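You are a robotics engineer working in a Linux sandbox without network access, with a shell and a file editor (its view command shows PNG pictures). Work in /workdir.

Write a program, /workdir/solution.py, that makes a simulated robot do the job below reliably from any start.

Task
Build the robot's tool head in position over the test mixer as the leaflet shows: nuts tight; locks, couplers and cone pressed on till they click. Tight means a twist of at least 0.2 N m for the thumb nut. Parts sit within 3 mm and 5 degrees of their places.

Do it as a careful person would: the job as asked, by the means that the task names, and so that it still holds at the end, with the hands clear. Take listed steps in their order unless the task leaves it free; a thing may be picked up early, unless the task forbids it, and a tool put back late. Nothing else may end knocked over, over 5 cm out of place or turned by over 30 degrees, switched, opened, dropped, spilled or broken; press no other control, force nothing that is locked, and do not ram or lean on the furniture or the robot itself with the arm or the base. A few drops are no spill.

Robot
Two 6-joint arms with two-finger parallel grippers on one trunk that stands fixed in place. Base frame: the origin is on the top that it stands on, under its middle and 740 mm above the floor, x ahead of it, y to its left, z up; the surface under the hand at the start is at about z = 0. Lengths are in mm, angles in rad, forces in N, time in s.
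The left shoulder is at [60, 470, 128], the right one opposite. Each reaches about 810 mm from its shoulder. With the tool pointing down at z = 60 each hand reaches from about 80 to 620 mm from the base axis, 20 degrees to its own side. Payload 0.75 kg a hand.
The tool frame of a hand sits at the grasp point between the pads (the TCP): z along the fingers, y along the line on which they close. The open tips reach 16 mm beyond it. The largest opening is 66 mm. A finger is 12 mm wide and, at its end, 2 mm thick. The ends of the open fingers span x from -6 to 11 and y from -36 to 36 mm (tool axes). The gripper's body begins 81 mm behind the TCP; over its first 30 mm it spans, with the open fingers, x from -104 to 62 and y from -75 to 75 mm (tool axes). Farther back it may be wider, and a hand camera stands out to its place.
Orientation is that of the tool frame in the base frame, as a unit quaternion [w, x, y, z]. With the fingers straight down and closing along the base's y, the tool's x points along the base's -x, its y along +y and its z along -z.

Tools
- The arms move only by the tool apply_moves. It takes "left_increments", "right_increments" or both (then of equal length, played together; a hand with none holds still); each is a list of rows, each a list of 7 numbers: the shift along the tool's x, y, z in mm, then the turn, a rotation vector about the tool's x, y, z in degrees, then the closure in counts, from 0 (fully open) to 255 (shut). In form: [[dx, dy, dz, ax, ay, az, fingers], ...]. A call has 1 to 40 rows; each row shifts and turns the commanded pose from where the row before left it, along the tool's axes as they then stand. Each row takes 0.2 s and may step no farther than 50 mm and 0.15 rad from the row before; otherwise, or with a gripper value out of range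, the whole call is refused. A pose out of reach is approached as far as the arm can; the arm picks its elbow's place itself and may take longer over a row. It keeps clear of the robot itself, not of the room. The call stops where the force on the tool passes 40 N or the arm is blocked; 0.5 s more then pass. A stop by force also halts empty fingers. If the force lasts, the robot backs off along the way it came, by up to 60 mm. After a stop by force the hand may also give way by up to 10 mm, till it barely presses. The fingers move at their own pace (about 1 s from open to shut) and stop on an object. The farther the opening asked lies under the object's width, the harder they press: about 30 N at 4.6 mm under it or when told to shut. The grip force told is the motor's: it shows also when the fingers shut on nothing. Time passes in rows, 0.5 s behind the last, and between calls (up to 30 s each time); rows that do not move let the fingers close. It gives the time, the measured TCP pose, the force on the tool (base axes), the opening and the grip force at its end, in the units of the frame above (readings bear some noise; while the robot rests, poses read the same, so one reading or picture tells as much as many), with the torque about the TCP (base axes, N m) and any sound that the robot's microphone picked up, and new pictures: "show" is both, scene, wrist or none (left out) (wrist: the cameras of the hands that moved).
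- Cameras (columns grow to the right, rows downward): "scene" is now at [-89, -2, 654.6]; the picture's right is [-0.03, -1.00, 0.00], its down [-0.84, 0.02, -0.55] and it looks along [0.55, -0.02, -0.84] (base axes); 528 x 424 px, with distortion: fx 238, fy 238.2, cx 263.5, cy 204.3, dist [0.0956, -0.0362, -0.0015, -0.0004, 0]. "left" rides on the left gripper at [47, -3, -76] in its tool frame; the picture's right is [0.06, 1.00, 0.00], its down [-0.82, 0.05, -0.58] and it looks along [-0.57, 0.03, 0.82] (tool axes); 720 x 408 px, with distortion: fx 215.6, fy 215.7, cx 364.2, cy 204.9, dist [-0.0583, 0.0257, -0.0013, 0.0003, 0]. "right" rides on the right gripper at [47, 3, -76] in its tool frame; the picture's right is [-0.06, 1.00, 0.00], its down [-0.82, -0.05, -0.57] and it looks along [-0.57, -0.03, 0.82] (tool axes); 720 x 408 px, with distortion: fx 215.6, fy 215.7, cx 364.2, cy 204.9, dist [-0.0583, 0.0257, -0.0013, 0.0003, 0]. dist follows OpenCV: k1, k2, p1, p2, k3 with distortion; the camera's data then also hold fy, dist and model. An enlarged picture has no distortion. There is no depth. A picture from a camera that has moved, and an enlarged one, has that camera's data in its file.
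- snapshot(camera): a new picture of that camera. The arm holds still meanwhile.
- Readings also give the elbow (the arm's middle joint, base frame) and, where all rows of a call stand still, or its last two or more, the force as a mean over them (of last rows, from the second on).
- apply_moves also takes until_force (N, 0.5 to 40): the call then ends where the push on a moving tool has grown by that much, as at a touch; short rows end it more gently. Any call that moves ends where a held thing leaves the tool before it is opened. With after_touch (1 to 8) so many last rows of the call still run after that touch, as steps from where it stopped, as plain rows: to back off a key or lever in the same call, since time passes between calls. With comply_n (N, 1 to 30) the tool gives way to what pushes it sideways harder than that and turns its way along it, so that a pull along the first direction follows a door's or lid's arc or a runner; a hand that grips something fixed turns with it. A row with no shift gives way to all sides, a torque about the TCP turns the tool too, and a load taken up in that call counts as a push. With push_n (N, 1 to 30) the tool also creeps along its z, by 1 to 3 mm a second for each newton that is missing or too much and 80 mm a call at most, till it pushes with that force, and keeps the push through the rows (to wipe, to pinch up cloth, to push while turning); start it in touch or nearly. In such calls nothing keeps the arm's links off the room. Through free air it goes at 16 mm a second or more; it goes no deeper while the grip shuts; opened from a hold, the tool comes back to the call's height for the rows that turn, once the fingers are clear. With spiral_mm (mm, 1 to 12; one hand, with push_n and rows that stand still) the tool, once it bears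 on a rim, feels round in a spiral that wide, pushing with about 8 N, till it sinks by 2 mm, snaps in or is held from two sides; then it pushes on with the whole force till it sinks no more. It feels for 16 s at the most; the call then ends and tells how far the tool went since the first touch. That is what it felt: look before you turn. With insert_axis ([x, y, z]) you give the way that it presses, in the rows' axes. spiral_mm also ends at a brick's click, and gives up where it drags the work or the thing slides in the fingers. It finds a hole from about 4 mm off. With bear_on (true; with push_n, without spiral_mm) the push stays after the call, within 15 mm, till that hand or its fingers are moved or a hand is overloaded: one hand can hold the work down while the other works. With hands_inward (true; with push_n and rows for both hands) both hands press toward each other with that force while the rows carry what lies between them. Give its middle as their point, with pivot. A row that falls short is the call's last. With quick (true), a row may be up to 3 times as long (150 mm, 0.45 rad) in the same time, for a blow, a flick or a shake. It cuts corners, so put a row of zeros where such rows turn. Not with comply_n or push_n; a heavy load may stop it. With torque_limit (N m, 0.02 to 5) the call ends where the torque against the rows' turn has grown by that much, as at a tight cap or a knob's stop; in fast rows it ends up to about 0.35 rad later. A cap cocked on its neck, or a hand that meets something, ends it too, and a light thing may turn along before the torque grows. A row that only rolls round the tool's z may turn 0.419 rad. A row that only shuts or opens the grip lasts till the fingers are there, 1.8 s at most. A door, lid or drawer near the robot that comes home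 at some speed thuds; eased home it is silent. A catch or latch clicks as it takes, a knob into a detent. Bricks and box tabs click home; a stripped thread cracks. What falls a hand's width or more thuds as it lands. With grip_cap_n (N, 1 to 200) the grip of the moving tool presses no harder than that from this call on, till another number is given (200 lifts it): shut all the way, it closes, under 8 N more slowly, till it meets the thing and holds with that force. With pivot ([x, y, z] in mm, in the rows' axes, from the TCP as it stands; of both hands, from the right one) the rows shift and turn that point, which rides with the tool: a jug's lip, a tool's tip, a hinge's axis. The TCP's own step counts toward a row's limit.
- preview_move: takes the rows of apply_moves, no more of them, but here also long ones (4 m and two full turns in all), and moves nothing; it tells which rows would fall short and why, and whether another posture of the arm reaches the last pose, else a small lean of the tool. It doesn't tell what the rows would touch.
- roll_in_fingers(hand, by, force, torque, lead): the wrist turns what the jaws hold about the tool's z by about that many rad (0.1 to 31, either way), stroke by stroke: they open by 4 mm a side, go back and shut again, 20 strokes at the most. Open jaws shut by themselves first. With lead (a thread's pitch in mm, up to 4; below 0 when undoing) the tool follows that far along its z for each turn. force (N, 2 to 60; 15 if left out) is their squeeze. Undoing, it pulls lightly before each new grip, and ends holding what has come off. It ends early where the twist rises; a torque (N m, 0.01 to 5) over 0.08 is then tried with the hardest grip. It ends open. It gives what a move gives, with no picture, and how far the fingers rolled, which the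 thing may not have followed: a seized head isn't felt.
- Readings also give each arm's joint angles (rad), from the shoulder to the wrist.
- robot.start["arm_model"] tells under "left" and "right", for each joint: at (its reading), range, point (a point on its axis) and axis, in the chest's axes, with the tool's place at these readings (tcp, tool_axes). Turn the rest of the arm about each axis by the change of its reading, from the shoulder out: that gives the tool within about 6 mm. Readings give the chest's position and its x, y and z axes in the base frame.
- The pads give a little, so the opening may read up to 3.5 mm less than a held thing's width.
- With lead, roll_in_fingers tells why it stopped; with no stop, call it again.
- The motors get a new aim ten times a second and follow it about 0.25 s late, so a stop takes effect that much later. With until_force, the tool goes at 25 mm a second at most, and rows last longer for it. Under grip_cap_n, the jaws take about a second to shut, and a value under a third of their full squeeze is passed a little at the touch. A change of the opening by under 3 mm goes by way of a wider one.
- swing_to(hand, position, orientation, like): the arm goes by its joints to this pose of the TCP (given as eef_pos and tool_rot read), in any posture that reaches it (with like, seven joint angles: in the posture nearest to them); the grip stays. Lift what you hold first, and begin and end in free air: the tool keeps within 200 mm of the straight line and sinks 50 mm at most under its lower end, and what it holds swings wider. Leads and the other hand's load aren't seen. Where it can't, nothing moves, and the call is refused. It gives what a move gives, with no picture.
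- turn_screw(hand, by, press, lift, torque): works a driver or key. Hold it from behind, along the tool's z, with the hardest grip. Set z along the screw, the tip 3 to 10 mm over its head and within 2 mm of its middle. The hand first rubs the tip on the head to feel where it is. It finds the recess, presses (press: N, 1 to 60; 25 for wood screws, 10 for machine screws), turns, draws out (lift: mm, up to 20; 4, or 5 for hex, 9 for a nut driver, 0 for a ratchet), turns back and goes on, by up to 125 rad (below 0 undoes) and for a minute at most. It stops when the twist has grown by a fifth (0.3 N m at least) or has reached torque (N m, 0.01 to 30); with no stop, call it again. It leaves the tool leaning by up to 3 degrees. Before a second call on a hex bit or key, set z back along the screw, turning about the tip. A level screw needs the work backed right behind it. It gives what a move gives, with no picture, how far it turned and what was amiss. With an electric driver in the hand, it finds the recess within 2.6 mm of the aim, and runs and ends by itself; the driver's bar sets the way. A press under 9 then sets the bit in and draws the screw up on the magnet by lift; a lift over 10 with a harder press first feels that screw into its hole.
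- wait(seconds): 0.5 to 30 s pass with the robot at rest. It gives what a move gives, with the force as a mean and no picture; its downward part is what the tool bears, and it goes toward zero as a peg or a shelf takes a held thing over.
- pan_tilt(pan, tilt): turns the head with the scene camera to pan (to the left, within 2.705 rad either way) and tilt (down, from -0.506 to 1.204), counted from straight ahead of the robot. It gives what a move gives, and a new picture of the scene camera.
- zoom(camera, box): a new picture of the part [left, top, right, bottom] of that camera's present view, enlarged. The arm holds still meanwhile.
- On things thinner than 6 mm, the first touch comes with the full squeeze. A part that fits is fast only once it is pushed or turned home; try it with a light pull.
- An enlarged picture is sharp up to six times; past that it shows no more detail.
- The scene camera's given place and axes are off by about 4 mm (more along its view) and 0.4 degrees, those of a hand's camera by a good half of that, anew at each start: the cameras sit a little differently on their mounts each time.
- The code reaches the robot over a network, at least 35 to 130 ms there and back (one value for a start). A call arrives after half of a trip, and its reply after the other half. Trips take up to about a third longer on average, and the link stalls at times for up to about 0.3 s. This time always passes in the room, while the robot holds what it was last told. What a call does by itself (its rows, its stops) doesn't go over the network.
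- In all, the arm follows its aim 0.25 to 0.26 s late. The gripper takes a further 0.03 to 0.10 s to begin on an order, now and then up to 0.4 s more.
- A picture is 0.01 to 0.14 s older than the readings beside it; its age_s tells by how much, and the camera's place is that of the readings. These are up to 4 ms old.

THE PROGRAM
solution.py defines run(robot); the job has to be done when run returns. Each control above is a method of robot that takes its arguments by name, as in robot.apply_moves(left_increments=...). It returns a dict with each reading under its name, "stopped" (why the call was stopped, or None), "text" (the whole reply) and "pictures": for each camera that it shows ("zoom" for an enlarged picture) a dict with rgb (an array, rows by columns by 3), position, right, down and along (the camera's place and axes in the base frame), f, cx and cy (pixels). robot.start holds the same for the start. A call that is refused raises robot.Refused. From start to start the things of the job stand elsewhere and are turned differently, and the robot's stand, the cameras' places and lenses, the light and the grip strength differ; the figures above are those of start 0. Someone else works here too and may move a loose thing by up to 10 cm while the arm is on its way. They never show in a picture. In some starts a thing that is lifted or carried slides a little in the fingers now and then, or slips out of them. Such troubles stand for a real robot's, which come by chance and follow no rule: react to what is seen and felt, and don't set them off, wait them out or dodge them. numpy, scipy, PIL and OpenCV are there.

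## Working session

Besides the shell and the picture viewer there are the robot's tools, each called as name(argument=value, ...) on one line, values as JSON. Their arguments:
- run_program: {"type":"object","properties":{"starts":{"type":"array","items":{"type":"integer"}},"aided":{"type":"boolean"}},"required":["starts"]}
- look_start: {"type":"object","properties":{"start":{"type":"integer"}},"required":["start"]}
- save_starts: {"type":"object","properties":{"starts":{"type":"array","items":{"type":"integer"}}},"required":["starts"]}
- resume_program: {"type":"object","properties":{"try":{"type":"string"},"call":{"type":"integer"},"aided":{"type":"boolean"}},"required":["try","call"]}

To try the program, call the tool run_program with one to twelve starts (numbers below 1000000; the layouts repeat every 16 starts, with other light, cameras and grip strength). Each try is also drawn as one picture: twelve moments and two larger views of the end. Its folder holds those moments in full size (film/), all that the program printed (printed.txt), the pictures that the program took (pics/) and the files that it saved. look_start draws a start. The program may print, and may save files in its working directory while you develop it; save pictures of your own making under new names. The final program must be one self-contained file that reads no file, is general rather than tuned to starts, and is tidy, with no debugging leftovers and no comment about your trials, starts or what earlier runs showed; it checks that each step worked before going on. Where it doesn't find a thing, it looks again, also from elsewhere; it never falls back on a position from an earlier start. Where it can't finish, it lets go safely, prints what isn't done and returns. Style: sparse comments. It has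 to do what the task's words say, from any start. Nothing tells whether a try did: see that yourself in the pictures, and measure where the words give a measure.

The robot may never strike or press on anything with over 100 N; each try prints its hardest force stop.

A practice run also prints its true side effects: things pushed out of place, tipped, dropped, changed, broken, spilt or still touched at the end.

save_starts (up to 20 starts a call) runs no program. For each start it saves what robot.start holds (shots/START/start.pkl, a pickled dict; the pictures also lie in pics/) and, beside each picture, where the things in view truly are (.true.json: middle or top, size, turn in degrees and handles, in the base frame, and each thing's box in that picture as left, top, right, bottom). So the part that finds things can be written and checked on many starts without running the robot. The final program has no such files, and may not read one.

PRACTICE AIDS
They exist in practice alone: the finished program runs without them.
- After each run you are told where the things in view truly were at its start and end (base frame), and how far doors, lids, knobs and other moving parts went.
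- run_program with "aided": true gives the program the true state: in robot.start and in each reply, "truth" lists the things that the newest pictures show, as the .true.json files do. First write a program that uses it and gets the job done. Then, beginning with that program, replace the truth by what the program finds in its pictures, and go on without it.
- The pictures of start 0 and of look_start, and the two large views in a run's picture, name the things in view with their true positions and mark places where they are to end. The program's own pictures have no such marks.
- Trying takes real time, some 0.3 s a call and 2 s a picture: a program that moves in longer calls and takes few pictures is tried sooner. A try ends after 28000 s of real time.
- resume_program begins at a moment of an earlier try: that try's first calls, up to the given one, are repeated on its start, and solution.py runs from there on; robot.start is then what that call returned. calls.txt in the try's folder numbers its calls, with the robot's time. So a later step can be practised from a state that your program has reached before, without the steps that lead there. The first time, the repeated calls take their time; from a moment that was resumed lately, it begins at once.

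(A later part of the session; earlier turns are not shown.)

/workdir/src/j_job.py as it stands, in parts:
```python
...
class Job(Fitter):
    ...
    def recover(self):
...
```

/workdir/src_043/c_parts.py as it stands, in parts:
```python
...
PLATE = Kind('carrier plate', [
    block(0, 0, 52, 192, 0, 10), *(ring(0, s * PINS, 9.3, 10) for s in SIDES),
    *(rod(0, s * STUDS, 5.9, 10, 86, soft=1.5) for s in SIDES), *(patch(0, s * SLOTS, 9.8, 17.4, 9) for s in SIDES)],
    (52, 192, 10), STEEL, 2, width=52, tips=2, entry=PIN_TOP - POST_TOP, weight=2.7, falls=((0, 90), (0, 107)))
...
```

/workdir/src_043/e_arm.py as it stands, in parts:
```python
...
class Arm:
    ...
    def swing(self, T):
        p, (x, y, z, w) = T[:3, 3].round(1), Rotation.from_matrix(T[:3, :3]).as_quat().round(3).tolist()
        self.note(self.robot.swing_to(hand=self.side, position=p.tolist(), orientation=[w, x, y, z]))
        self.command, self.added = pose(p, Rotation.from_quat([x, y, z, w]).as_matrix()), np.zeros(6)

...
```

```bash
cd /workdir && cat src/g_table.py src/c_parts.py; cat dev/build.py; ls dev; ls runs | tail -30
```

```text
from f_plan import *  #dev


# ---------------------------------------------------------------- the table

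WANTED = (FINGER, FINGER, SENSOR, SENSOR, COUPLER, COUPLER, PLATE, BODY, BAR, VIAL, CONE, LOCK, LOCK, NUT, NUT,
          SLEEVE, SLEEVE)
TABLE_LOW, TABLE_HIGH = np.array([0, -720]), np.array([700, 720])


def on_table(p, far=620):
    return 20 < p[0] < far and abs(p[1]) < 660 and norm([p[0] - 60, abs(p[1]) - 470]) > 108 and norm(p[:2]) > 60


class Table:
    """What stands where. The dock, as it is first seen, anchors all other places."""

    def __init__(self, robot):
        self.robot, self.head = robot, Camera(robot, 'scene')
        self.dock = self.tray = self.overview = self.strangers = self.backdrop = self.mat = None
        self.loose, self.built, self.seen, self.fallen = [], [], [], set()
        self.gazes = cycle([(0.0, 1.0), (0.08, 1.05), (-0.08, 0.95)])

    @property
    def surveyed(self):
        return self.strangers is not None

    @property
    def assembly(self):
        return [self.dock, *self.built]

    @property
    def things(self):
        return [t for t in (self.dock, self.tray, *self.built, *self.loose) if t]

    def missing(self):
        kinds = list(WANTED)
        for thing in self.loose + self.built:
            kinds.remove(thing.kind)
        return kinds

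    def room(self, *without):
        return Room(self.strangers, [P for t in self.things if t not in without for P in t.solids])

    def around(self, p):
        return [t for t in self.things if norm(t.T[:2, 3] - p[:2]) < 150 + t.kind.radius]

    def others(self, *without):
        return [t.placed for t in self.around(without[0].T[:3, 3]) if t not in without]

    def add_missing(self, pictures, low, high):
        """Looks in the pictures for upright parts whose places are not known, and gives the view from above."""
        top = TopView(pictures, np.maximum(low, TABLE_LOW), np.minimum(high, TABLE_HIGH))
        tray = self.tray.T[:2, 3]
        over_tray = TopView(pictures, tray - 180, tray + 180)
        for kind in [kind for kind in self.missing() if kind not in self.fallen]:
            T = None
            if kind.sunk:
                T = over_tray.find(kind, self.things, lambda p: norm(p[:2] - tray) < 110, TRAY_TOP - kind.sunk)
            if T is None:
                T = top.find(kind, self.things, on_table)
            if T is not None:
                self.loose.append(Thing(kind, T))
                DEV.say('found', kind.name, T[:3, 3], yaw_of(T))  #dev
        return top

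    def survey(self):
        """Finds the things with the head's camera; the arms have to be out of its view."""
        pan, tilt = next(self.gazes)
        self.robot.pan_tilt(pan=pan, tilt=tilt)
        whole = self.head.take()
        tiles = [carry(inv(whole.cam), cube((270, y, 0), np.array([190, 120, 0]))) for y in (-380, 380, 0)]
        pictures = [whole, *(self.head.take(tile) for tile in tiles)]
        if not self.tray:
            top = TopView(pictures, TABLE_LOW, TABLE_HIGH)
            self.dock = self.dock or self.fixture(top, DOCK)
            self.tray = self.fixture(top, TRAY)
        before, self.loose = self.loose, [t for t in self.loose if t.T[2, 3] > TRAY_TOP]
        self.add_missing(pictures, TABLE_LOW, TABLE_HIGH)
        for old in [t for t in before if t not in self.loose]:
            same = [t for t in self.loose if t.kind is old.kind and norm(t.T[:3, 3] - old.T[:3, 3]) < 7]
            if same:
                self.loose.remove(same[0])
            if same or old.kind in self.missing():
                self.loose.append(old)
        self.overview, self.seen = TopView(pictures, ROOM_LOW, ROOM_HIGH), []
        self.map_strangers()
        if self.backdrop is None:
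            _, labels, stats, _ = cv2.connectedComponentsWithStats(np.uint8(self.strangers[1] > 0))
            self.backdrop = self.strangers[1] * (stats[labels, 4] > 20000)
            self.mat = self.overview.open_mat(self.loose, (self.dock, self.tray))

    def map_strangers(self):
        self.seen += [Thing(t.kind, t.T) for t in self.things]
        unknown = self.overview.strangers(self.seen)
        self.strangers = [cv2.dilate(unknown, np.ones((2 * margin + 1,) * 2)) for margin in MARGINS]

    def fixture(self, top, kind):
        T = top.find(kind, self.things, on_table)
        if T is None:
            raise Trouble(f'the {kind.name} is not to be seen')
        DEV.say('found', kind.name, T[:3, 3], yaw_of(T))  #dev
        return Thing(kind, T)

    @staticmethod
    def spots(room, kind, arms, rest=np.eye(4)):
        """Free places to set a part down, those first that the arms reach best."""
        foot = skin(kind.shape)
        ways = kind.ways if abs(rest[2, 2]) >= 0.9 else 1
        yaws = range(0, 360 // ways, 45) if ways else (0,)
        grid = product(range(110, 440, 25), range(-400, 401, 25), yaws)
        places = [pose((x, y, 0), about_z(yaw)) @ rest for x, y, yaw in grid]
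        free = [T for T in places if not room.under(TRAVEL, carry(T, foot)).any()]
        return sorted(free, key=lambda T: max(abs(norm(T[:2, 3] - arm.shoulder[:2]) - 330) for arm in arms)
                      + max(0, 165 - norm(T[:2, 3])))

    def spot_for(self, arm):
        """A free place for the part in this hand."""
        kind, room = arm.load.kind, self.room()
        for rest in kind.rests:
            for spot in self.spots(room, kind, [arm], rest):
                put = hold(arm, room, kind, spot, arm.grip._replace(T=inv(arm.held)), 40, 0)
                if put.cost < 5:
                    return put.at
        raise Trouble(f'there is no room for the {kind.name}')

    def plan(self, arms, thing, seat, banned):
        """The cheapest way to carry an upright thing to its seat, or else to a free spot from where it gets there."""
        kind, room = thing.kind, self.room(thing)

        def holds(T, choices, rise=40, leaning=0.2):
            return [hold(arm, room, kind, T, grip, rise, leaning, banned) for arm, grip in choices]

        choices = firsts = list(product(arms, grips(kind)))
        picks = holds(thing.T, choices, max(40, thing.caught + 6))
        puts = holds(seat, choices, kind.entry + 4, 200 if kind.fastens == 'thread' else 0.8)
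        best = best_carry(picks, puts)
        DEV.log('  plan', kind.name, 'picks', np.array([h.cost for h in picks]), 'puts', np.array([h.cost for h in puts]))  #dev
        if kind is BAR and cheapest(picks).cost > 8:
            more = sorted(holds(thing.T, product(arms, peg_grips())), key=lambda h: h.cost)[:8]
            picks, firsts = picks + more, choices + [(h.arm, h.grip) for h in more]
        first, second = cheapest(picks), cheapest(puts)
        least = first.cost + second.cost + 3
        if best.cost > least + 1:
            for spot in self.spots(room, kind, [first.arm, second.arm])[:40]:
                stops = holds(spot, firsts)
                leg = best_carry(picks, stops)
                best = cheapest([best, leg._replace(cost=leg.cost + best_carry(stops, puts).cost + 3)])
                if best.cost < least + 1:
                    break
        return best

    def plan_turn(self, arms, thing, banned):
        """The cheapest way to stand a fallen thing up, or else to lay it where that can be done."""
        kind, room = thing.kind, self.room(thing)

        def picks_at(T):
            choices = product(arms, side_grips(kind, T))
            picks = [hold(arm, room, kind, T, grip, 40, 0.05, banned) for arm, grip in choices]
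            return [h for h in picks if h.cost < np.inf]

        def carry_to(spot, picks):
            return best_carry(picks, [hold(h.arm, room, kind, spot, h.grip, 40, 0.05, banned) for h in picks])

        picks = picks_at(thing.T)
        if not picks:
            return NO_WAY
        arm = cheapest(picks).arm
        stands = [T for one in arms for T in self.spots(room, kind, [one])[:24:4]]
        best = cheapest(carry_to(T, picks) for T in stands)
        lies = [T for rest in kind.rests if abs(rest[2, 2]) < 0.2 for T in self.spots(room, kind, [arm], rest)[:200:3]]
        for spot in lies:
            if best.cost < 9:
                break
            leg = carry_to(spot, picks)
            if leg.cost + 4 < best.cost and (seconds := picks_at(leg.end)):
                rest_of_way = cheapest(carry_to(T, seconds) for T in stands[::3])
                best = cheapest([best, leg._replace(cost=leg.cost + rest_of_way.cost + 3)])
        return best

    def plan_push(self, arms, thing, banned):
        """The cheapest way to push a fallen thing into the open; start and end are poses of the tool."""
        room, P, best = self.room(thing), carry(thing.T, skin(thing.kind.shape, 4)), NO_WAY
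        floor = np.clip(P[:, 2].min(), 0, max(levels(thing.middle, self.others(thing))))
        for yaw in yaw_of(self.dock.T) + np.arange(0, 360, 45):
            frame = pose((*thing.middle[:2], floor), about_z(yaw))
            track = np.outer(np.arange(0, 200, 10), frame[:3, 0])
            rubs = np.array([(room.under(0, P + shift) > P[:, 2] + 1).mean() for shift in track])
            level = 0 if floor else TRAVEL
            far = next((k for k in range(2, len(track)) if not room.under(level, P + track[k]).any()), 0)
            if not far or rubs[:far].max() > rubs[0] + 0.08:
                continue
            Q = carry(inv(frame), P)
            for arm, side, lean, aside in product(arms, SIDES, range(-30, 41, 5), (0, -5, 5)):
                back = Q[abs(Q[:, 1] - aside) < 12, 0].min() - 10
                start = tips_at(frame @ pose((back, aside, 0), upright(90 * side, lean)) @ pose(-TIP), floor + 3)
                end = pose(track[far] - (back + 5) * frame[:3, 0]) @ start
                cost = pose_cost(arm, start, 0.1, banned) + posture_cost(arm, end) + abs(aside) / 3 + far / 4
                for share in 0, 1, 0.2, 0.4, 0.6, 0.8:
                    if cost < best.cost:
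                        cost += room_cost(arm, room, between(start, end, share), 0, None, 40) / (1 if share == 0 else 5)
                best = cheapest([best, Carry(cost, arm, None, start, end)])
        return best
from b_vision import *  #dev


# ---------------------------------------------------------------- parts

# Paints as lightness, warmth and purpleness against the mat, with their tolerances.
YELLOW = (0.15, 1.75, -0.58), (0.25, 0.4, 0.18)
RED = (-0.33, 1.5, 0.55), (0.35, 0.4, 0.2)
BRASS = (-0.22, 1.55, -0.35), (0.25, 0.35, 0.15)
TAN = (-0.1, 1.1, -0.17), (0.35, 0.25, 0.1)
ORANGE = (-0.1, 1.7, 0.02), (0.3, 0.4, 0.2)
BLUE = (-0.05, -0.8, -0.05), (0.35, 0.35, 0.18)
BLACK = (-1.17, 0.28, 0.0), (0.3, 0.3, 0.18)
STEEL = (0.28, 0.38, 0.01), (0.22, 0.15, 0.1)
SLATE = (-0.37, 0.33, 0.01), (0.22, 0.13, 0.1)
CREAM = (0.52, 0.5, -0.02), (0.2, 0.17, 0.1)


class Kind:
    """A kind of part, in its own axes: x ahead, y along its length, z up from its foot.

    face: the size and height of its most telling painted face; ways: in how many turns about z it looks the
    same (0: round); width and tips: how wide it is where it is gripped, and how far down the fingertips go;
    entry: how far above its seat it first meets its mate; sunk: how deep it stands in the tray; weight in N;
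    falls: the turns about x and y, in degrees, in which it can come to lie.
    """

    def __init__(self, name, shape, face, paint, ways, width=0.0, tips=0.0, entry=0.0, sunk=0.0, weight=0.0,
                 fastens=None, falls=((0, 90), (0, 180))):
        self.name, self.shape, self.face, self.paint, self.ways = name, shape, face, paint, ways
        self.width, self.tips, self.entry, self.sunk = width, tips, entry, sunk
        self.weight, self.fastens = weight, fastens
        self.corners = np.vstack(list(hulls(shape)))
        self.height = self.corners[:, 2].max()
        self.radius = norm(self.corners[:, :2], axis=1).max()
        self.size, self.rests = max(self.radius, self.height / 2), [np.eye(4)]
        for turn in falls:
            T = pose(R=spin(np.radians([*turn, 0]))) @ pose((0, 0, -self.height / 2))
            self.rests.append(raised(T, -carry(T, self.corners)[:, 2].min()))


def screws(x, y, z):
    return [ring(i * x, j * y, d, z - dz) for i in SIDES for j in SIDES for d, dz in ((6.2, 0.3), (2.1, 0))]


POST_TOP, PIN_TOP, CUP_TOP, CUP_FLOOR = 94, 116.6, 48.4, 16
PINS, STUDS, SLOTS = 82, 48, 23.5
SENSOR_PORTS, AIR_PORTS = (21.5, 20), (-21.5, 20)

DOCK = Kind('dock', [
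    block(0, 0, 120, 220, 0, 10, 1), block(0, 0, 62, 64.4, 10, 15.3, 1), block(-43.6, 0, 25.4, 68, 9, 43.8, 1.5),
    rod(0, 0, 50.1, 16, CUP_TOP), ring(0, 0, 37.2, CUP_TOP), *screws(53, 103, 12.7),
    *(block(0, s * PINS, 40, 22, 10, POST_TOP, 1) for s in SIDES),
    *(rod(0, s * PINS, 8, POST_TOP, PIN_TOP, soft=2) for s in SIDES)], (120, 220, 10), SLATE, 1)
TRAY = Kind('tray', [
    block(0, 0, 120.4, 200.4, 0, 6, 1), block(0, 15, 90, 160, 6, 20), *screws(53, 93, 8)],
    (120, 200, 6), CREAM, 1)
VIAL = Kind('setting vial', [
    rod(0, 0, 31, 0, 36), rod(0, 0, 31, 36, 44), rod(0, 0, 31, 44, 53), rod(0, 0, 35, 53, 62, soft=1)],
    (35, 35, 62), YELLOW, 0, width=35, tips=50, entry=CUP_TOP - CUP_FLOOR, falls=((0, 87), (0, 180)))
PLATE = Kind('carrier plate', [
    block(0, 0, 52, 192, 0, 10), *(ring(0, s * PINS, 9.3, 10) for s in SIDES),
    *(rod(0, s * STUDS, 5.9, 10, 86, soft=1.5) for s in SIDES), *(patch(0, s * SLOTS, 9.8, 17.4, 9) for s in SIDES)],
    (52, 192, 10), STEEL, 2, width=52, tips=2, entry=PIN_TOP - POST_TOP, weight=2.7, falls=((0, 90), (0, 107)))
FINGER = Kind('gripper finger', [block(0, 0, 28, 14, 46, 57, 1), block(0, 0, 15.6, 7.7, 0, 46)],
              (28, 14, 57), TAN, 2, width=28, tips=48, entry=46, sunk=14, falls=((86, 0), (0, 82), (0, 180)))
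LOCK = Kind('dock lock', [rod(0, 0, 17.7, 0, 17.7, soft=1.3), ring(0, 0, 11, 0)],
            (18, 18, 18), RED, 0, width=18, tips=6, entry=PIN_TOP - POST_TOP - 10, fastens='click')
BODY = Kind('gripper body', [
    block(0, 0, 60, 120, 12.8, 34), patch(-30, 0, 23.8, 0, 70, 16),
    *(block(0, s * STUDS, 52.4, 24, 0, 12.8) for s in SIDES), *(ring(0, s * STUDS, 7.4, 34) for s in SIDES),
    *(ring(SENSOR_PORTS[0], s * SENSOR_PORTS[1], d, 34.4) for s in SIDES for d in (16.1, 12.6)),
    *(ring(AIR_PORTS[0], s * AIR_PORTS[1], d, 34.4) for s in SIDES for d in (12, 8.1))],
    (60, 120, 34), STEEL, 1, width=60, tips=21, entry=76, weight=3.4,
    falls=((0, 90), (0, -90), (90, 0), (-90, 0), (0, 180)))
SENSOR = Kind('finger sensor', [
    rod(0, 0, 14, 16.5, 32.7, soft=0.5), ring(0, 0, 7.3, 33.1), rod(0, 0, 11.8, 0, 16.5, soft=1)],
    (14, 14, 33), ORANGE, 0, width=14, tips=21, entry=14, sunk=14)
COUPLER = Kind('air coupler', [
    rod(0, 0, 15, 8.2, 15.6, soft=0.5), rod(0, 0, 13.5, 15.6, 26.7, soft=1), ring(0, 0, 5.2, 27), rod(0, 0, 7, 0, 8.2)],
    (14, 14, 27), BLUE, 0, width=14, tips=17, entry=7.5, sunk=8, fastens='click')
SLEEVE = Kind('spacer sleeve', [rod(0, 0, 17.6, 0, 19.8), ring(0, 0, 7.5, 19.8), ring(0, 0, 7.5, 0)],
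              (18, 18, 20), BLACK, 0, width=18, tips=8, entry=42, falls=((0, 90),))
BAR = Kind('flange bar', [
    block(0, 0, 23.9, 123.9, 1.5, 7.5), *(ring(0, s * STUDS, 7.1, 8) for s in SIDES), rod(0, 0, 12, 8, 20, top=9.5)],
    (24, 124, 8), BLACK, 2, width=24, tips=1.5, entry=22, falls=((0, 90), (0, 121)))
NUT = Kind('thumb nut', [
    rod(0, 0, 25.9, 3.8, 13.6, soft=1), ring(0, 0, 6.4, 14), ring(0, 0, 24.5, 14),
    rod(0, 0, 13.8, 0, 4), ring(0, 0, 7, 0), ring(0, 0, 24.5, 3.6)],
    (25, 25, 14), BRASS, 0, width=26, tips=4, entry=14, fastens='thread')
CONE = Kind('changer cone', [
    rod(0, 0, 39.7, 0, 6), rod(0, 0, 40.3, 6, 10.2), rod(0, 0, 40, 10.2, 16.5), rod(0, 0, 21.5, 16.5, 32, top=15)],
    (40, 40, 16), STEEL, 0, width=40, tips=5, entry=12, fastens='click', falls=((0, 90), (0, 129)))
TRAY_TOP = 20
THREAD = 6.0


class Thing:
    def __init__(self, kind, T):
        self.kind, self.T = kind, T
        self.cov = spread((3, 3, 0), (0, 0, 1.5 if kind.ways or self.toppled else 0))
        self.caught, self.fast, self.thread, self.borne = kind.sunk, not kind.fastens, THREAD, 0.0

    @property
    def toppled(self):
        return tilt_of(self.T) > 40

    @property
    def placed(self):
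        return self.kind.shape, self.T

    @property
    def solids(self):
        return [carry(self.T, P) for P in hulls(self.kind.shape)]

    @property
    def middle(self):
        return carry(self.T, (0, 0, self.kind.height / 2))
"""python3 dev/build.py [final]: joins src/*.py into solution.py"""
import glob,sys,re
final='final' in sys.argv
out=[]
for f in sorted(glob.glob('/workdir/src/[a-z]_*.py')):
    for l in open(f).read().rstrip('\n').split('\n'):
        if re.match(r'from [a-z]_\w+ import \*',l): continue
        if l.endswith('#dev') and final: continue
        if l.startswith('from devtools'): out.append("import sys; sys.path.insert(0,'/workdir/dev')")
        out.append(l)
s=re.sub(r'\n{4,}','\n\n\n','\n'.join(out))+'\n'
for a in sys.argv[1:]:
    if '=' in a: s+=a+'\n'
    elif a.endswith('.py'): s+='\n'+open(a).read()
open('/workdir/solution.py','w').write(s); compile(s,'solution.py','exec'); print(len(s.split('\n')),'lines')
__pycache__
arm0.py
ba.py
blot2.py
blot55.py
blot_test.py
build.py
cal.py
cams.pkl
crop.py
devtools.py
dims2.py
dims3.py
draw.py
drops.py
exp_deaf.py
exp_drop.py
exp_slip.py
exp_unload.py
fitlib.py
geo0.py
geo1.py
j1.py
j2.py
kin.py
lie2.py
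lie_test.py
lie_up.py
lie_v.py
m.png
m2.png
m3.png
mat55.npy
mc.py
mc_gap.py
mc_turn.py
mock.py
mont.py
o1.txt
o2.txt
rec.py
replay.py
show.sh
span.sh
sub.py
t1.py
t10.py
t11.py
t12.py
t13.py
t14.py
t15.py
t16.py
t17.py
t18.py
t19.py
t2.py
t20.py
t21.py
t3.py
t4.py
t5.py
t6.py
t7.py
t8.py
t9.py
tiles.py
truth.py
u1.py
u2.py
unused.py
views9.pkl
vis.py
why.py
043_start45
043_start46
043_start47
043_start48
043_start49
043_start50
043_start51
043_start52
043_start53
043_start54
044_start55
044_start56
044_start57
044_start58
044_start59
044_start60
044_start61
044_start62
044_start63
044_start64
044_start65
044_start66
045_start27
045_start29
045_start30
045_start37
045_start41
045_start55
045_start63
045_start66
```

```bash
cd /workdir && cat dev/devtools.py; cat dev/exp_unload.py; sed -n 95,125p runs/045_start55/calls.txt | cut -c1-200; ls runs/045_start55 | head -30; tail -40 runs/045_start55/printed.txt | cut -c1-200
```

```text
"""Development-only logging for the program."""
import os, time, re, numpy as np, cv2, draw
class Dev:
    def __init__(s): s.n=0; s.f=None; s.robot=None; s.t0=time.time(); s.c0=time.process_time()
    def log(s,*a):
        if s.robot is None: return
        if s.f is None: s.f=open('dev.txt','w'); os.makedirs('fits',exist_ok=True)
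        with np.printoptions(precision=1,suppress=True,linewidth=220):
            print(f'[{s.robot.n}]',*[f'{x:.2f}' if isinstance(x,float) else x for x in a],file=s.f,flush=True)
    def say(s,*a): s.log('##',*a)
    def reply(s,arm,r):
        ls=[l for l in r['text'].split('\n') if l and not re.match(r'(left|right)_|clock|chest|head|picture|(left|right) joints allow|stops so far',l)]
        if ls: s.log('  REPLY',' / '.join(ls)[:500])
    def went(s,arm,goal,lead,q):
        if s.robot is None: return
        turn_of,inv,carry=(s.G[k] for k in ('turn_of','inv','carry'))
        s.log('  went',arm.side[0],goal[:3,3],'miss',carry(arm.tool,(3,0,12))-carry(goal,(3,0,12)),np.degrees(turn_of(arm.tool@inv(goal))),'dq',(arm.q-q)*1e3,'lead',lead*1e3,'F',np.array(arm.reply[arm.side+'_wrist_force']),'w',arm.opening)
    def fit(s,name,pic,fit,things,others):
        if s.robot is None: return
        s.n+=1; k=[1,1,1,57.3,57.3,57.3]
        s.log(f'  fit#{s.n}',name,fit.score,fit.count,'x',fit.x*k,'sd',np.sqrt(np.abs(np.diag(fit.cov)))*k)
        im=draw.overlay(pic,[([(sh,fit.move@T) for sh,T in things],others)],1)
        cv2.imwrite(f'fits/{s.n:03d}.jpg',im[...,::-1],[1,80])
        import pickle
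        pickle.dump(dict(name=name,call=s.robot.n,cam=pic.cam,f=pic.f,c=pic.c,mask=cv2.imencode('.png',pic.mask.astype(np.uint8))[1],things=things,others=others,move=fit.move,frame=fit.frame,prior=np.linalg.inv(fit.stiffness),score=fit.score,cov=fit.cov),open(f'fits/{s.n:03d}.pkl','wb'))
    def truth(s,arm,thing):
        if s.robot is None or not s.G.get('TRUTH'): return
        r=s.robot.snapshot(camera=arm.side)
        tr=r.get('truth') or []
        for t in (tr['things'] if isinstance(tr,dict) else tr):
            if t.get('name')==thing.kind.name and abs(t['centre'][1]-thing.T[1,3])<20 and t['centre'][2]>100: s.say('   truth',t['centre'],t['yaw'],t.get('tilt'))
    def save(s,job,k):
        import pickle
        d=dict(k=k,call=s.robot.n,table={a:b for a,b in job.table.__dict__.items() if a not in('robot','head','strangers','gazes','backdrop')},
               arms=[{a:b for a,b in arm.__dict__.items() if a not in('robot','camera')} for arm in job.arms],
               strangers=cv2.imencode('.png',np.uint16(np.vstack(job.table.strangers)))[1])
        import __main__,sys
        ts=job.table.things
        class P(pickle.Pickler):
            def persistent_id(self,o):
                n=type(o).__name__
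                if n=='Kind': return ('K',o.name)
                if n=='Grip': return ('G',tuple(o))
                if n=='TopView':
                    import zlib
                    return ('V',zlib.compress(pickle.dumps({a:(b.astype(np.float16) if a=='colour' else b) for a,b in o.__dict__.items() if a not in('tone','blurred','rgb')}),1))
                if n=='Thing': return ('T',id(o),o.kind.name,{a:b for a,b in o.__dict__.items() if a!='kind'})
        try:
            with open(f'state_{k}.pkl','wb') as f: P(f).dump(d)
        except Exception as e: s.say('NOSAVE',e)
        s.say('STATE',k,'call',s.robot.n)
    def load(s,job,path,G):
        import pickle
        kinds={v.name:v for v in G.values() if type(v).__name__=='Kind'}; made={}
        class U(pickle.Unpickler):
            def persistent_load(self,p):
                if p[0]=='K': return kinds[p[1]]
                if p[0]=='G': return G['Grip'](*p[1])
                if p[0]=='V':
                    import zlib
                    v=G['TopView'].__new__(G['TopView']); v.__dict__.update(pickle.loads(zlib.decompress(p[1]))); v.colour=v.colour.astype(np.float32); return v
                if p[1] not in made: made[p[1]]=t=G['Thing'](kinds[p[2]],np.eye(4)); t.fast=True; t.__dict__.update(p[3])
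                return made[p[1]]
        d=U(open(path,'rb')).load()
        job.table.__dict__.update(d['table']); job.table.strangers=np.split(np.float32(cv2.imdecode(d['strangers'],-1)),4)
        u=job.table.strangers[1]; _,lab,st,_=cv2.connectedComponentsWithStats(np.uint8(u>0)); job.table.backdrop=u*(st[lab,4]>20000)
        for arm,a in zip(job.arms,d['arms']): arm.__dict__.update(a); arm.calibrated=True
        job.pops=job.heard('pop')
        if s.robot: s.robot.n=d['call']
        return d['k']
    def start(s,robot,G):
        import rec,pickle
        s.G=G
        s.resume=G.get('RESUME'); s.stop=G.get('STOP',99)
        if s.resume:
            first=rec.load(os.path.dirname(s.resume))[0][2]
            s.robot=rec.Rec(robot,dict(first,pictures={c:dict(p,rgb=np.zeros((424,528,3) if c=='scene' else (408,720,3),np.uint8)) for c,p in first['pictures'].items()}))
        else: s.robot=rec.Rec(robot)
        return s.robot
DEV=Dev()
_leave = Job.leave
def leave(self):
    kind = (LOCK, BODY)[int(self.robot.start['left_eef_pos'][0] * 10) % 2]
    thing = next(t for t in self.table.loose if t.kind is kind)
    step = next(s for s in STEPS if s[0] is kind)
    way = self.table.plan(self.arms, thing, self.seats(*step[1:])[0], [])
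    with suppress(Trouble):
        self.pick(thing, way)
        DEV.say('unloading', kind.name, way.arm.part[:3, 3])
        self.unload(way.arm)
        DEV.say('unloaded', way.arm.sounds)
    _leave(self)
Job.leave = leave
95 210.4 s zoom
96 211.9 s apply_moves
97 213.4 s apply_moves
98 214.6 s apply_moves
99 216.2 s apply_moves
100 220.5 s apply_moves
101 220.6 s zoom
102 222.5 s apply_moves
103 224.0 s apply_moves
104 224.8 s swing_to
105 230.9 s apply_moves
106 232.0 s pan_tilt
107 232.1 s zoom
108 232.2 s zoom
109 232.4 s zoom
110 232.5 s zoom
111 237.7 s apply_moves
112 239.1 s apply_moves
113 239.2 s zoom
114 243.2 s apply_moves
115 243.4 s zoom
116 247.4 s apply_moves
117 247.5 s zoom
118 262.4 s apply_moves
119 263.7 s apply_moves
120 263.8 s zoom
121 265.3 s apply_moves
122 270.3 s apply_moves
123 271.5 s pan_tilt
124 271.6 s zoom
125 271.7 s zoom
calls.txt
dev.txt
film
film.png
fits
log.pkl
pics
printed.txt
solution.py
state_0.pkl
state_1.pkl
Trying again because the carrier plate slipped from the fingers.
Trying again because the carrier plate is not where it was.
Trying again because the thumb nut slipped from the fingers.
Trying again because no hand gets at the carrier plate.
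Trying again because no hand gets at the carrier plate.
Trying again because no hand gets at the carrier plate.
Stopped because no hand gets at the carrier plate. Not mounted or not fast: 1 carrier plate, 2 gripper finger, 2 dock lock, 1 gripper body, 2 finger sensor, 2 air coupler, 2 spacer sleeve, 1 flange ba
Traceback (most recent call last):
  File "solution.py", line 2137, in run
    job.leave()
    ~~~~~~~~~^^
  File "solution.py", line 2145, in leave
    way = self.table.plan(self.arms, thing, self.seats(*step[1:])[0], [])
                                            ~~~~~~~~~~^^^^^^^^^^^
  File "solution.py", line 1972, in seats
    base = next(t for t in self.table.assembly if t.kind is parent)
StopIteration
```

```bash
cd /workdir && cat src/e_arm.py; grep -n '^\[\(9[5-9]\|10[0-6]\)\]' runs/045_start55/dev.txt | cut -c1-220
```

```text
from d_survey import *  #dev


# ---------------------------------------------------------------- arms

UPPER_ARM, FOREARM, HAND = 305.9, 300.0, 199.8
JOINT_LOW = np.array([-2.2, -1.7, 0.42, -1.4, 0.3, -2.95])
JOINT_HIGH = np.array([2.2, 1.18, 2.95, 1.4, 2.12, 2.95])
AXES = 2, 1, 1, 2, 1, 2
GIVE = np.array([0, 5, 5, 25, 25, 0]) * 1e-6
WIDEST = 66.0
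HANG = np.array([0.5, 0.8, 0.8, 0.5, 0.5, 0.5])
DOWN = np.diag([-1.0, 1.0, -1.0])

# Sections of a finger (z; x from, to; y from, to beyond its tip's inner face) and of the rest of the hand.
FINGER_SECTIONS = (16, -1, 9.5, 0, 2), (-14, -12, 15.5, 3, 15.5), (-50, -31, 28, 4, 27), (-81, -31, 30, 4, 27)
HAND_BLOCKS = ((-22, 33, 75, -105, -81), (42, 62, 10, -100, -77), (-122, -22, 40, -150, -103),
               (-35, 45, 50, -235, -105))


def upright(yaw, lean):
    """The tool's axes when it points down and then leans toward yaw, its camera trailing."""
    return about_z(yaw) @ about_y(-lean) @ DOWN


def loft(a, b, step):
    """Points on the skin of the solid between two sections."""
    a, b = np.array(a, float), np.array(b, float)
    spans = abs(a[0] - b[0]), max(a[2] - a[1], b[2] - b[1]), max(a[4] - a[3], b[4] - b[3])
    grid = np.stack(np.meshgrid(*(np.linspace(0, 1, int(s / step) + 2) for s in spans)), -1).reshape(-1, 3)
    t, u, v = grid[(grid % 1 == 0).any(1)].T
    z, x0, x1, y0, y1 = (a + np.outer(t, b - a)).T
    return np.c_[x0 + u * (x1 - x0), y0 + v * (y1 - y0), z]


def skin(shape, step=10):
    boxes = [(c - h, c + h) for kind, c, h, _ in shape if kind in ('block', 'rod')]
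    return np.vstack([loft((a[2], a[0], b[0], a[1], b[1]), (b[2], a[0], b[0], a[1], b[1]), step) for a, b in boxes])


FINGER_PIECES = [loft(a, b, step) for a, b, step in zip(FINGER_SECTIONS, FINGER_SECTIONS[1:], (4, 7, 9))]
HAND_POINTS = np.vstack([loft((z0, x0, x1, -y, y), (z1, x0, x1, -y, y), 9 if z1 > -100 else 20)
                         for x0, x1, y, z0, z1 in HAND_BLOCKS])


def fingers(opening):
    return [(P + [0, opening / 2, 0]) * [1, s, 1] for s in SIDES for P in FINGER_PIECES]


def finger_edges(opening):
    edges = []
    for s in SIDES:
        front, back = np.array([[9.2, s * opening / 2, 16], [-0.7, s * opening / 2, 16]])
        outer = front + [0, s * 1.63, 0]
        edges += [wire(front, back), wire(outer, outer + [5.68, s * 13.73, -30]),
                  wire(back, back + [-10.77, s * 2.97, -30])]
    return edges


class Arm:
    """Moves a hand to true poses.

    error holds what lies between the readings and the truth: joint offsets, sag, the base's and the camera's
    seat, and a rest that holds only near the present posture. A joint trails its command by an amount
    between two bounds, depending on which way it last went.
    """

    ERROR = np.r_[[0.03] * 6, 1e-5, 3e-5, 5e-5, 5e-5, 7, 7, 4, 0.003, 0.003, [0.8] * 3, [0.005] * 3,
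                  [0.5] * 3, [0.003] * 3]

    def __init__(self, robot, side):
        self.robot, self.side = robot, side
        sign = 1 if side == 'left' else -1
        self.shoulder = np.array([60.0, sign * 470, 128])
        self.rest = pose((270, sign * 560, 290), DOWN)
        self.camera = Camera(robot, side)
        self.error, self.cov = np.zeros(len(self.ERROR)), np.diag(self.ERROR ** 2)
        self.error[6:8] = -1.5e-5, -4e-5
        self.trail = np.array([(-2.5, -8, -13, -2.5, -3, -1.5), (2, 5, 2, 2, 2, 2.5)]) / 1000
        self.q = self.load = self.grip = self.held = self.lost = None
        self.counts, self.calibrated = 0, False
        self.added, self.sounds, self.idle_twists = np.zeros(6), [], [0.06]
        self.note(robot.start)
        self.command = self.read
        self.mount = inv(self.read) @ Picture(robot.start['pictures'][side]).cam
        self.mount[:3, 3] = 47, -3 * sign, -76
        self.given_mount = self.mount

    def links(self, q):
        """The frames of the six joints, the last one moved out to the TCP."""
        frames, T = [], pose(self.shoulder)
        for angle, axis, length in zip(q, AXES, (0, 0, UPPER_ARM, FOREARM, 0, HAND)):
            T = T @ pose((0, 0, length), spin(np.eye(3)[axis] * angle))
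            frames.append(T)
        return frames

    def joints(self, T):
        wrist = T[:3, 3] - HAND * T[:3, 2] - self.shoulder
        bend = np.arccos(np.clip((wrist @ wrist - UPPER_ARM ** 2 - FOREARM ** 2) / (2 * UPPER_ARM * FOREARM), -1, 1))
        turn = np.arctan2(wrist[1], wrist[0])
        dip = np.arctan2(norm(wrist[:2]), wrist[2])
        dip -= np.arctan2(FOREARM * np.sin(bend), UPPER_ARM + FOREARM * np.cos(bend))
        M = (spin([0, 0, turn]) @ spin([0, dip + bend, 0])).T @ T[:3, :3]
        return np.array([turn, dip, bend, np.arctan2(M[1, 2], M[0, 2]), np.arccos(np.clip(M[2, 2], -1, 1)),
                         np.arctan2(M[2, 1], -M[2, 0])])

    def levers(self, q, along):
        """The levers on the joints of a weight on the tool's axis."""
        frames = self.links(q)
        axes = np.array([F[:3, axis] for F, axis in zip(frames, AXES)])
        arms = carry(frames[5], (0, 0, along)) - np.array(frames)[:, :3, 3]
        return axes[:, 0] * arms[:, 1] - axes[:, 1] * arms[:, 0]

    def bent(self, q, error):
        return error[:6] + np.r_[0, error[6:10], 0] * self.levers(q, -90)

    def ends(self, error):
        base = pose(self.shoulder) @ twist(np.r_[error[10:15], 0]) @ pose(-self.shoulder)
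        return base, twist(error[15:21] + error[21:])

    def truly(self, error):
        base, tip = self.ends(error)
        return base @ self.links(self.q + self.bent(self.q, error))[5] @ tip

    def readings_for(self, T):
        base, tip = self.ends(self.error)
        q = self.joints(inv(base) @ T @ inv(tip))
        return q - self.bent(q, self.error)

    def slack(self, T):
        """How far the nearest joint would be from its limit."""
        base, tip = self.ends(self.error)
        q = self.joints(inv(base) @ T @ inv(tip))
        if q[2] < 0.05:
            return -1.0
        q = q - self.error[:6]
        return min((q - JOINT_LOW).min(), (JOINT_HIGH - q).min())

    def overreach(self, T):
        """By how many degrees the tool has to lean outward for its point to be within reach."""
        base, tip = self.ends(self.error)
        wrist = carry(inv(base) @ T @ inv(tip), (0, 0, -HAND)) - self.shoulder
        span = (UPPER_ARM + FOREARM) * np.cos((JOINT_LOW[2] + self.error[2] + 0.07) / 2)
        return max(0.0, norm(wrist) - span) / 2.7

    def within_reach(self, T):
        out = T[:2, 3] - self.shoulder[:2]
        lean = np.radians(min(25, self.overreach(T)))
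        return pose(T[:3, 3], spin(np.array([out[1], -out[0], 0]) / norm(out) * lean) @ T[:3, :3])

    def note(self, reply):
        w, x, y, z = reply[self.side + '_tool_rot']
        self.reply, self.opening = reply, reply[self.side + '_gripper_width']
        self.force = np.array(reply[self.side + '_wrist_force'])
        self.sounds += re.findall(r'\w+', ' '.join(re.findall(r'heard:(.*)', reply['text'])))
        self.note_pose(pose(reply[self.side + '_eef_pos'], Rotation.from_quat([x, y, z, w]).as_matrix()))

    def note_pose(self, read):
        self.read, q = read, self.joints(read)
        if self.q is not None:
            keep = np.r_[np.ones(21), np.full(6, 0.97 * np.exp(-norm(q - self.q) / 0.6))]
            self.error = self.error * keep
            self.cov = self.cov * np.outer(keep, keep) + np.diag((1 - keep ** 2) * self.ERROR ** 2)
        self.q = q
        self.tool = self.truly(self.error)

    @property
    def part(self):
        return self.tool @ self.held

    @property
    def weight(self):
        return self.load.kind.weight if self.load else 0.0

    @property
    def twist(self):
        """The torque with which the last joint turns the tool, its friction included."""
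        return float(-self.read[:3, 2] @ self.reply[self.side + '_wrist_torque'])

    def swing(self, T):
        p, (x, y, z, w) = T[:3, 3].round(1), Rotation.from_matrix(T[:3, :3]).as_quat().round(3).tolist()
        self.note(self.robot.swing_to(hand=self.side, position=p.tolist(), orientation=[w, x, y, z]))
        self.command, self.added = pose(p, Rotation.from_quat([x, y, z, w]).as_matrix()), np.zeros(6)

    def restart(self):
        """After a stop the robot counts from the measured pose, and adds the arm's sag by itself."""
        self.command, self.added = self.read, self.bounds(self.q, 0).mean(0)

    def regain(self):
        if self.added.any():
            self.swing(self.links(self.joints(self.command) + self.added)[5])

    def took(self, reply):
        """Notes a reply, and tells whether the call went as it was asked."""
        self.note(reply)
        stopped, short = reply['stopped'], 'out of reach' in reply['text']
        if stopped or short:
            self.restart()
        DEV.reply(self, reply)  #dev
        if self.load and (self.opening < self.grip.width - 8 or stopped and 'left the' in stopped):
            self.lost, self.load = self.load.kind, None
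            raise Trouble(f'the {self.lost.name} slipped from the fingers')
        return not (stopped or short)

    def send(self, commands, **how):
        rows = []
        for T in commands:
            step = twist_of(inv(self.command) @ T)
            shift, turn = step[:3].round(1), np.degrees(step[3:]).round(2)  # the robot's own resolution
            rows.append([*shift.tolist(), *turn.tolist(), self.counts])
            self.command = self.command @ pose(shift, spin(np.radians(turn)))
        return self.took(self.robot.apply_moves(**{self.side + '_increments': rows}, **how))

    def go(self, *goals, step=24.0, touching=False, **how):
        """Goes straight from one pose to the next, and tells whether it got through without a stop."""
        q, last = self.q, self.tool
        lead, commands, command = self.joints(self.command) + self.added - q, [], self.command
        for goal in map(self.within_reach, goals):
            if self.slack(goal) < -0.08:
                raise Trouble(f'a pose is beyond the {self.side} arm')
            n = int(max(norm(goal[:3, 3] - last[:3, 3]) / step, norm(turn_of(inv(last) @ goal)) / 0.1)) + 1
            for i in range(n):
                ahead = self.readings_for(between(last, goal, (i + 1) / n))
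                lead, q = np.clip(lead + 15 * (ahead - q), *self.bounds(ahead, self.weight)), ahead
                aim = self.links(q + lead - self.added)[5]
                gap = twist_of(inv(command) @ aim)
                parts = int(max(norm(gap[:3]) / 48, norm(gap[3:]) / 0.145)) + 1
                commands += [between(command, aim, (k + 1) / parts) for k in range(parts)]
                command = aim
            last = goal
        commands.append(command)
        for i in range(0, len(commands), 40):
            if not self.send(commands[i:i + 40], **how):
                return False
        if not touching:
            self.learn_trail(lead, q + lead - self.q)
        DEV.went(self, goals[-1], lead, q)  #dev
        return True

    def bounds(self, q, weight):
        reach = UPPER_ARM * np.sin(q[1]) + FOREARM * np.sin(q[1] + q[2])
        return self.trail - np.outer((8.7e-5, 1.7e-5), np.eye(6)[1]) * reach + weight * GIVE * self.levers(q, 15)

    def learn_trail(self, lead, seen):
        low, high = self.bounds(self.q, self.weight)
        share = (lead - low) / (high - low)
        heavy = np.array([0, 1, 1, 0, 0, 0])
        rates = np.where(heavy, 0.35 * np.array([share < 0.1, share > 0.9]), 0.2)
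        self.trail = self.trail + rates * np.clip(seen - lead, -0.01, 0.01)
        self.trail[0] = np.minimum(self.trail[0], self.trail[1] - 0.003)

    def move(self, *goals, **how):
        if not self.go(*goals, **how):
            raise Trouble(f'the {self.side} arm was held up: {self.reply["stopped"] or "out of reach"}')

    def miss(self, goal, points):
        """How far points of the tool are from where the goal has them: sideways at most, and upward."""
        off = np.atleast_2d(carry(self.tool, points) - carry(goal, points))
        return norm(off[:, :2], axis=1).max(), off[:, 2].mean()

    def settle(self, goal, points, within, tries=5):
        """Comes down to the pose, till the given points of the tool are that near their places sideways."""
        for attempt in range(tries + 5):
            aside, high = self.miss(goal, points)
            most = (within * (1 + 0.15 * attempt), 2) if attempt < tries else (within + 2, 3.5)
            if aside < most[0] and abs(high) < most[1]:
                return
            self.move(*([raised(goal, 4)] if high < 3 else []), goal, step=8)
        raise Trouble(f'the {self.side} hand does not get to its place')

    def hanging(self):
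        """The joint commands with which the arm neither pushes nor pulls where it is."""
        low, high = self.bounds(self.q, 0)
        return self.q + low + HANG * (high - low) - self.added

    def relax(self):
        goal = self.links(self.hanging())[5]
        self.send([between(self.command, goal, share) for share in (0.4, 0.7, 1)])

    def roll(self, angle, pivot, **how):
        """Turns the tool about a line along its z, and tells whether it got through.

        Shoulder and elbow hang meanwhile, or their friction would pull on what the hand screws down.
        """
        q = self.joints(self.command)
        q[1:3] = self.hanging()[1:3]
        n = int(abs(angle) / 0.14) + 1
        turns = [pose(pivot, spin([0, 0, angle * i / n])) @ pose(-pivot) for i in range(n + 1)]
        return self.send([self.links(q)[5] @ turn for turn in turns], **how)

    def open_to(self, opening, **how):
        counts = int(round(255 * (1 - np.clip(opening, 0, WIDEST) / WIDEST)))
        if counts != self.counts:
            self.counts = counts
            self.send([self.command], **how)

    def points(self, T, opening, load=None):
        """Points on the hand, on the underside of the forearm and on a load, with the tool at T."""
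        elbow, wrist = (F[:3, 3] for F in self.links(self.joints(T))[2:4])
        forearm = np.linspace(elbow, wrist, 20)[:, None] + [(i, j, -35) for i in (-20, 0, 20) for j in (-20, 0, 20)]
        own = np.vstack([*fingers(opening), HAND_POINTS, *([] if load is None else [load])])
        return np.vstack([carry(T, own), forearm.reshape(-1, 3)])

    def picture(self, points=None):
        pic = self.camera.take(None if points is None else carry(inv(self.tool @ self.mount), points))
        self.note_pose(pic.cam @ inv(self.given_mount))
        pic.cam = self.tool @ self.mount
        pic.mask = pic.covered([carry(self.tool, P[P[:, 2] > -62]) for P in fingers(self.opening)], 0.012 * pic.f)
        return pic

    def find_fingers(self, opening):
        """Measures where the camera sits from where it sees the fingertips."""
        self.open_to(opening)
        edges = finger_edges(self.opening)
        pic = self.camera.take(carry(inv(self.mount), [(5, s * (self.opening / 2 + 18), 10) for s in SIDES]))
        pic.cam = self.mount
        fit = Fit(pic, [(edges, np.eye(4))], [], np.eye(4), spread(3, 0), search=7)
        DEV.fit('fingers', pic, fit, [(edges, np.eye(4))], [])  #dev
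        if fit.score > 0.6:
            self.mount = inv(fit.move) @ self.mount
        return fit.score > 0.6

    def observe(self, pic, things, others, loose=None, least=0.45, trusted=0.0):
        """Lays things on a picture of this hand's camera, and corrects the arm's model and a loose thing by it.

        A fit that scores less than trusted is tried again without regard to the model.
        """
        frame, placed, cov = pose(things[0].middle), [t.placed for t in things], self.cov
        pic.cam = self.tool @ self.mount

        def seeming(error):
            return inv(frame) @ self.tool @ inv(self.truly(error)) @ frame

        A = np.array([twist_of(seeming(self.error + d)) / d.sum() for d in np.diag(self.ERROR / 100)]).T
        own = loose.cov if loose else np.zeros((6, 6))
        prior = A @ cov @ A.T + own
        sd, size = np.sqrt(np.diag(prior)), things[0].kind.radius
        guesses = [np.eye(6)[5] * sd[5] * k for k in ((0, -1.3, 1.3) if sd[5] * size > 3 else (0,))]
        fit = Fit(pic, placed, others, frame, prior, search=3 + 3 * sd[:3].max(),
                  reach=np.clip(1.5 * sd[3:].max() * size, 1.5, 8), guesses=guesses)
        if fit.score < trusted:
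            guesses = [fit.x + (0, 0, 0, a, b, 0) for a, b in ((0, 0), (0.05, 0), (-0.05, 0), (0, 0.05), (0, -0.05))]
            free = Fit(pic, placed, others, frame, spread(25, 5), search=10, reach=4, guesses=guesses)
            if free.score > max(0.6, fit.score + 0.05) and free.count > 150:
                for doubt in 0.001 * 3.0 ** np.arange(7):
                    if free.x @ inv(prior + free.cov) @ free.x > 12:
                        cov = self.cov + doubt * np.diag(self.ERROR ** 2)
                        prior = A @ cov @ A.T + own
                fit = Fit(pic, placed, others, frame, prior, reach=0.5, guesses=[free.x])
        DEV.fit(things[0].kind.name, pic, fit, placed, others)  #dev
        if fit.score < least or fit.x @ inv(prior) @ fit.x > 80:
            return False
        gain, own_gain = cov @ A.T @ inv(prior), own @ inv(prior)
        error, shift = self.error, np.zeros(6)
        for _ in range(3):
            rest = twist_of(twist(fit.x) @ inv(seeming(error) @ twist(shift)))
            error, shift = error + gain @ rest, shift + own_gain @ rest
        self.error, self.cov = error, cov - gain @ (prior - fit.cov) @ gain.T
        self.tool = self.truly(error)
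        pic.cam = self.tool @ self.mount
        if loose:
            loose.T = frame @ twist(shift) @ inv(frame) @ loose.T
            loose.cov = own - 0.8 * own_gain @ (prior - fit.cov) @ own_gain.T
        return True
148:[95]   fit#28 carrier plate 0.94 290 x [ 0.4  0.4  0.1 -0.1  0.  -0. ] sd [0.  0.  0.1 0.1 0.1 0. ]
149:[96]   went r [111.9 -99.5  18. ] miss [-0.1  0.1  0.7] [ 0.1 -0.   0.1] dq [ 0.4 -2.   0.3  0.   0.2 -1.5] lead [ 1.8 -3.6  1.5 -3.6 -4.  -3.2] F [-0.4  2.4  4.5] w 63.30
150:[97] ## gripped carrier plate 51.80
151:[97]   off [ 0.2 -0.   0.5  0.   0.1  0. ]
152:[98]   went r [111.6 -99.   24.5] miss [ 0.1  1.6 -0.2] [ 0.2 -0.2  0.1] dq [ 2.4  2.3 -2.8 -4.5 -3.8  4.1] lead [  1.7 -43.8 -16.5  -3.7   0.9   0.8] F [  0.5  -0.5 -12.7] w 51.80
153:[99]   went r [111.7 -97.4  69.3] miss [-0.4  0.8 -0.1] [0.1 0.1 0.2] dq [ 0.1  1.6 -2.1  2.4 -0.7 -5.1] lead [  1.2 -44.8 -15.9   0.9   1.6  -3.7] F [  0.6   0.2 -12.1] w 51.80
154:[100]   went r [ 196.  -143.3  155.1] miss [ 0.6 -1.3 -0.4] [ 0.1 -0.  -0.1] dq [-3.5 -3.8  6.1  0.8 -3.6 -2.3] lead [ -3.3 -43.3  -2.5   0.2  -2.1  -2.7] F [ 2.6  6.7 -6.4] w 51.80
155:[101]   slid 0.92 [-0.  -0.2  5.6  0.   0.2  0.1] snug 0.51
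156:[101]   fit#29 held carrier plate 0.92 278 x [-0.  -0.2  5.6  0.   0.2  0.1] sd [0.1 0.  0.1 0.1 0.1 0. ]
157:[101] ## SLID 0.92 [-0.  -0.2  5.6  0.   0.2  0.1]
158:[101]   fit#30 dock 0.83 221 x [ 0.7 -1.1  0.1 -0.2 -0.1 -0.1] sd [0.2 0.1 0.3 0.1 0.1 0.1]
159:[102]   REPLY heard: thud / stopped in row 6 (right hand): the held thing left the tool; the commanded pose is now the measured one
160:[102] ## TROUBLE the carrier plate slipped from the fingers
161:[103]   went r [ 241.1 -142.1  186.2] miss [-3.1 -2.   3.4] [ 0.6 -0.3  0.1] dq [  4.5 -20.6  14.3   0.8  -6.    2.5] lead [  1.9 -39.  -11.6   0.9   2.5  -2.2] F [ 0.6  0.4 -7.4] w 0.20
162:[105]   went r [ 270. -560.  290.] miss [-1.2  0.2  0.5] [-0.1 -0.1  0.2] dq [-1.6 -5.2  2.1  1.2  0.  -5.8] lead [ -3.5  -0.4 -15.1   1.   -1.3  -2.7] F [-6.1  3.7 -7.2] w 0.20
```

```bash
cd /workdir && cat > dev/exp_plate55.py <<'E'
_load = DEV.load
def load(job, path, G):
    k = _load(job, path, G)
    table = job.table
    table.mat = np.load('/workdir/dev/mat55.npy')
    table.loose = [t for t in table.loose if t.kind is not PLATE]
    job.arms[0].lost, job.arms[0].counts = PLATE, 255
    for arm in job.arms:
        arm.swing(arm.rest)
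    job.recover()
    return k
DEV.load = load
E
python3 dev/build.py STOP=2 "RESUME='/workdir/runs/045_start55/state_1.pkl'" dev/exp_plate55.py
```

```text
2166 lines
```

resume_program(try="045_start55", call=105)

```text
start 55: the program ran to its end; ended at 496 s after 108 calls; force stops 0; side effects: none; picture: runs/046_start55/film.png
truly, at the start (base frame, mm): setting vial middle [291.0, 47.0, 31.0], turned -90.0 degrees; carrier plate middle [327.0, 185.0, 43.0], turned -94.0 degrees; gripper finger middle [265.0, -285.0, 35.0], turned -90.0 degrees; gripper finger middle [265.0, -340.0, 35.0], turned -90.0 degrees; gripper body middle [120.0, 49.0, 17.0], turned -109.0 degrees; finger sensor middle [325.0, -285.0, 23.0], turned -90.0 degrees; spacer sleeve middle [232.0, 251.0, 10.0], turned -112.0 degrees; finger sensor middle [325.0, -340.0, 23.0], turned -90.0 degrees; spacer sleeve middle [418.0, 309.0, 10.0], turned -74.0 degrees; flange bar middle [424.0, 20.0, 10.0], turned -87.0 degrees; air coupler middle [265.0, -405.0, 26.0], turned -90.0 degrees; thumb nut middle [215.0, -441.0, 7.0], turned -128.0 degrees; dock lock middle [402.0, -268.0, 9.0], turned -51.0 degrees; air coupler middle [325.0, -405.0, 26.0], turned -90.0 degrees; thumb nut middle [356.0, -555.0, 7.0], turned -93.0 degrees; dock lock middle [415.0, -343.0, 9.0], turned -62.0 degrees
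truly, at the end (base frame, mm): setting vial middle [289.0, -99.0, 47.0], turned -93.0 degrees; carrier plate middle [191.0, -147.0, 43.0], turned 91.0 degrees; gripper finger middle [265.0, -285.0, 35.0], turned -90.0 degrees; gripper finger middle [265.0, -340.0, 35.0], turned -90.0 degrees; gripper body middle [314.0, 75.0, 17.0], turned 0.0 degrees; finger sensor middle [325.0, -285.0, 23.0], turned -90.0 degrees; spacer sleeve middle [232.0, 251.0, 10.0], turned -112.0 degrees; finger sensor middle [325.0, -340.0, 23.0], turned -90.0 degrees; spacer sleeve middle [418.0, 309.0, 10.0], turned -74.0 degrees; flange bar middle [424.0, 20.0, 10.0], turned -87.0 degrees; air coupler middle [265.0, -405.0, 26.0], turned -90.0 degrees; thumb nut middle [215.0, -441.0, 7.0], turned -128.0 degrees; dock lock middle [402.0, -268.0, 9.0], turned -51.0 degrees; air coupler middle [325.0, -405.0, 26.0], turned -90.0 degrees; thumb nut middle [356.0, -555.0, 7.0], turned -93.0 degrees; dock lock middle [415.0, -343.0, 9.0], turned -62.0 degrees
Trying again because the carrier plate slipped from the fingers.
Trying again because no hand gets at the carrier plate.
Trying again because no hand gets at the carrier plate.
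Trying again because no hand gets at the carrier plate.
Trying again because no hand gets at the carrier plate.
Trying again because no hand gets at the carrier plate.
Stopped because no hand gets at the carrier plate. Not mounted or not fast: 1 carrier plate, 2 gripper finger, 2 dock lock, 1 gripper body, 2 finger sensor, 2 air coupler, 2 spacer sleeve, 1 flange bar, 2 thumb nut, 1 changer cone
```

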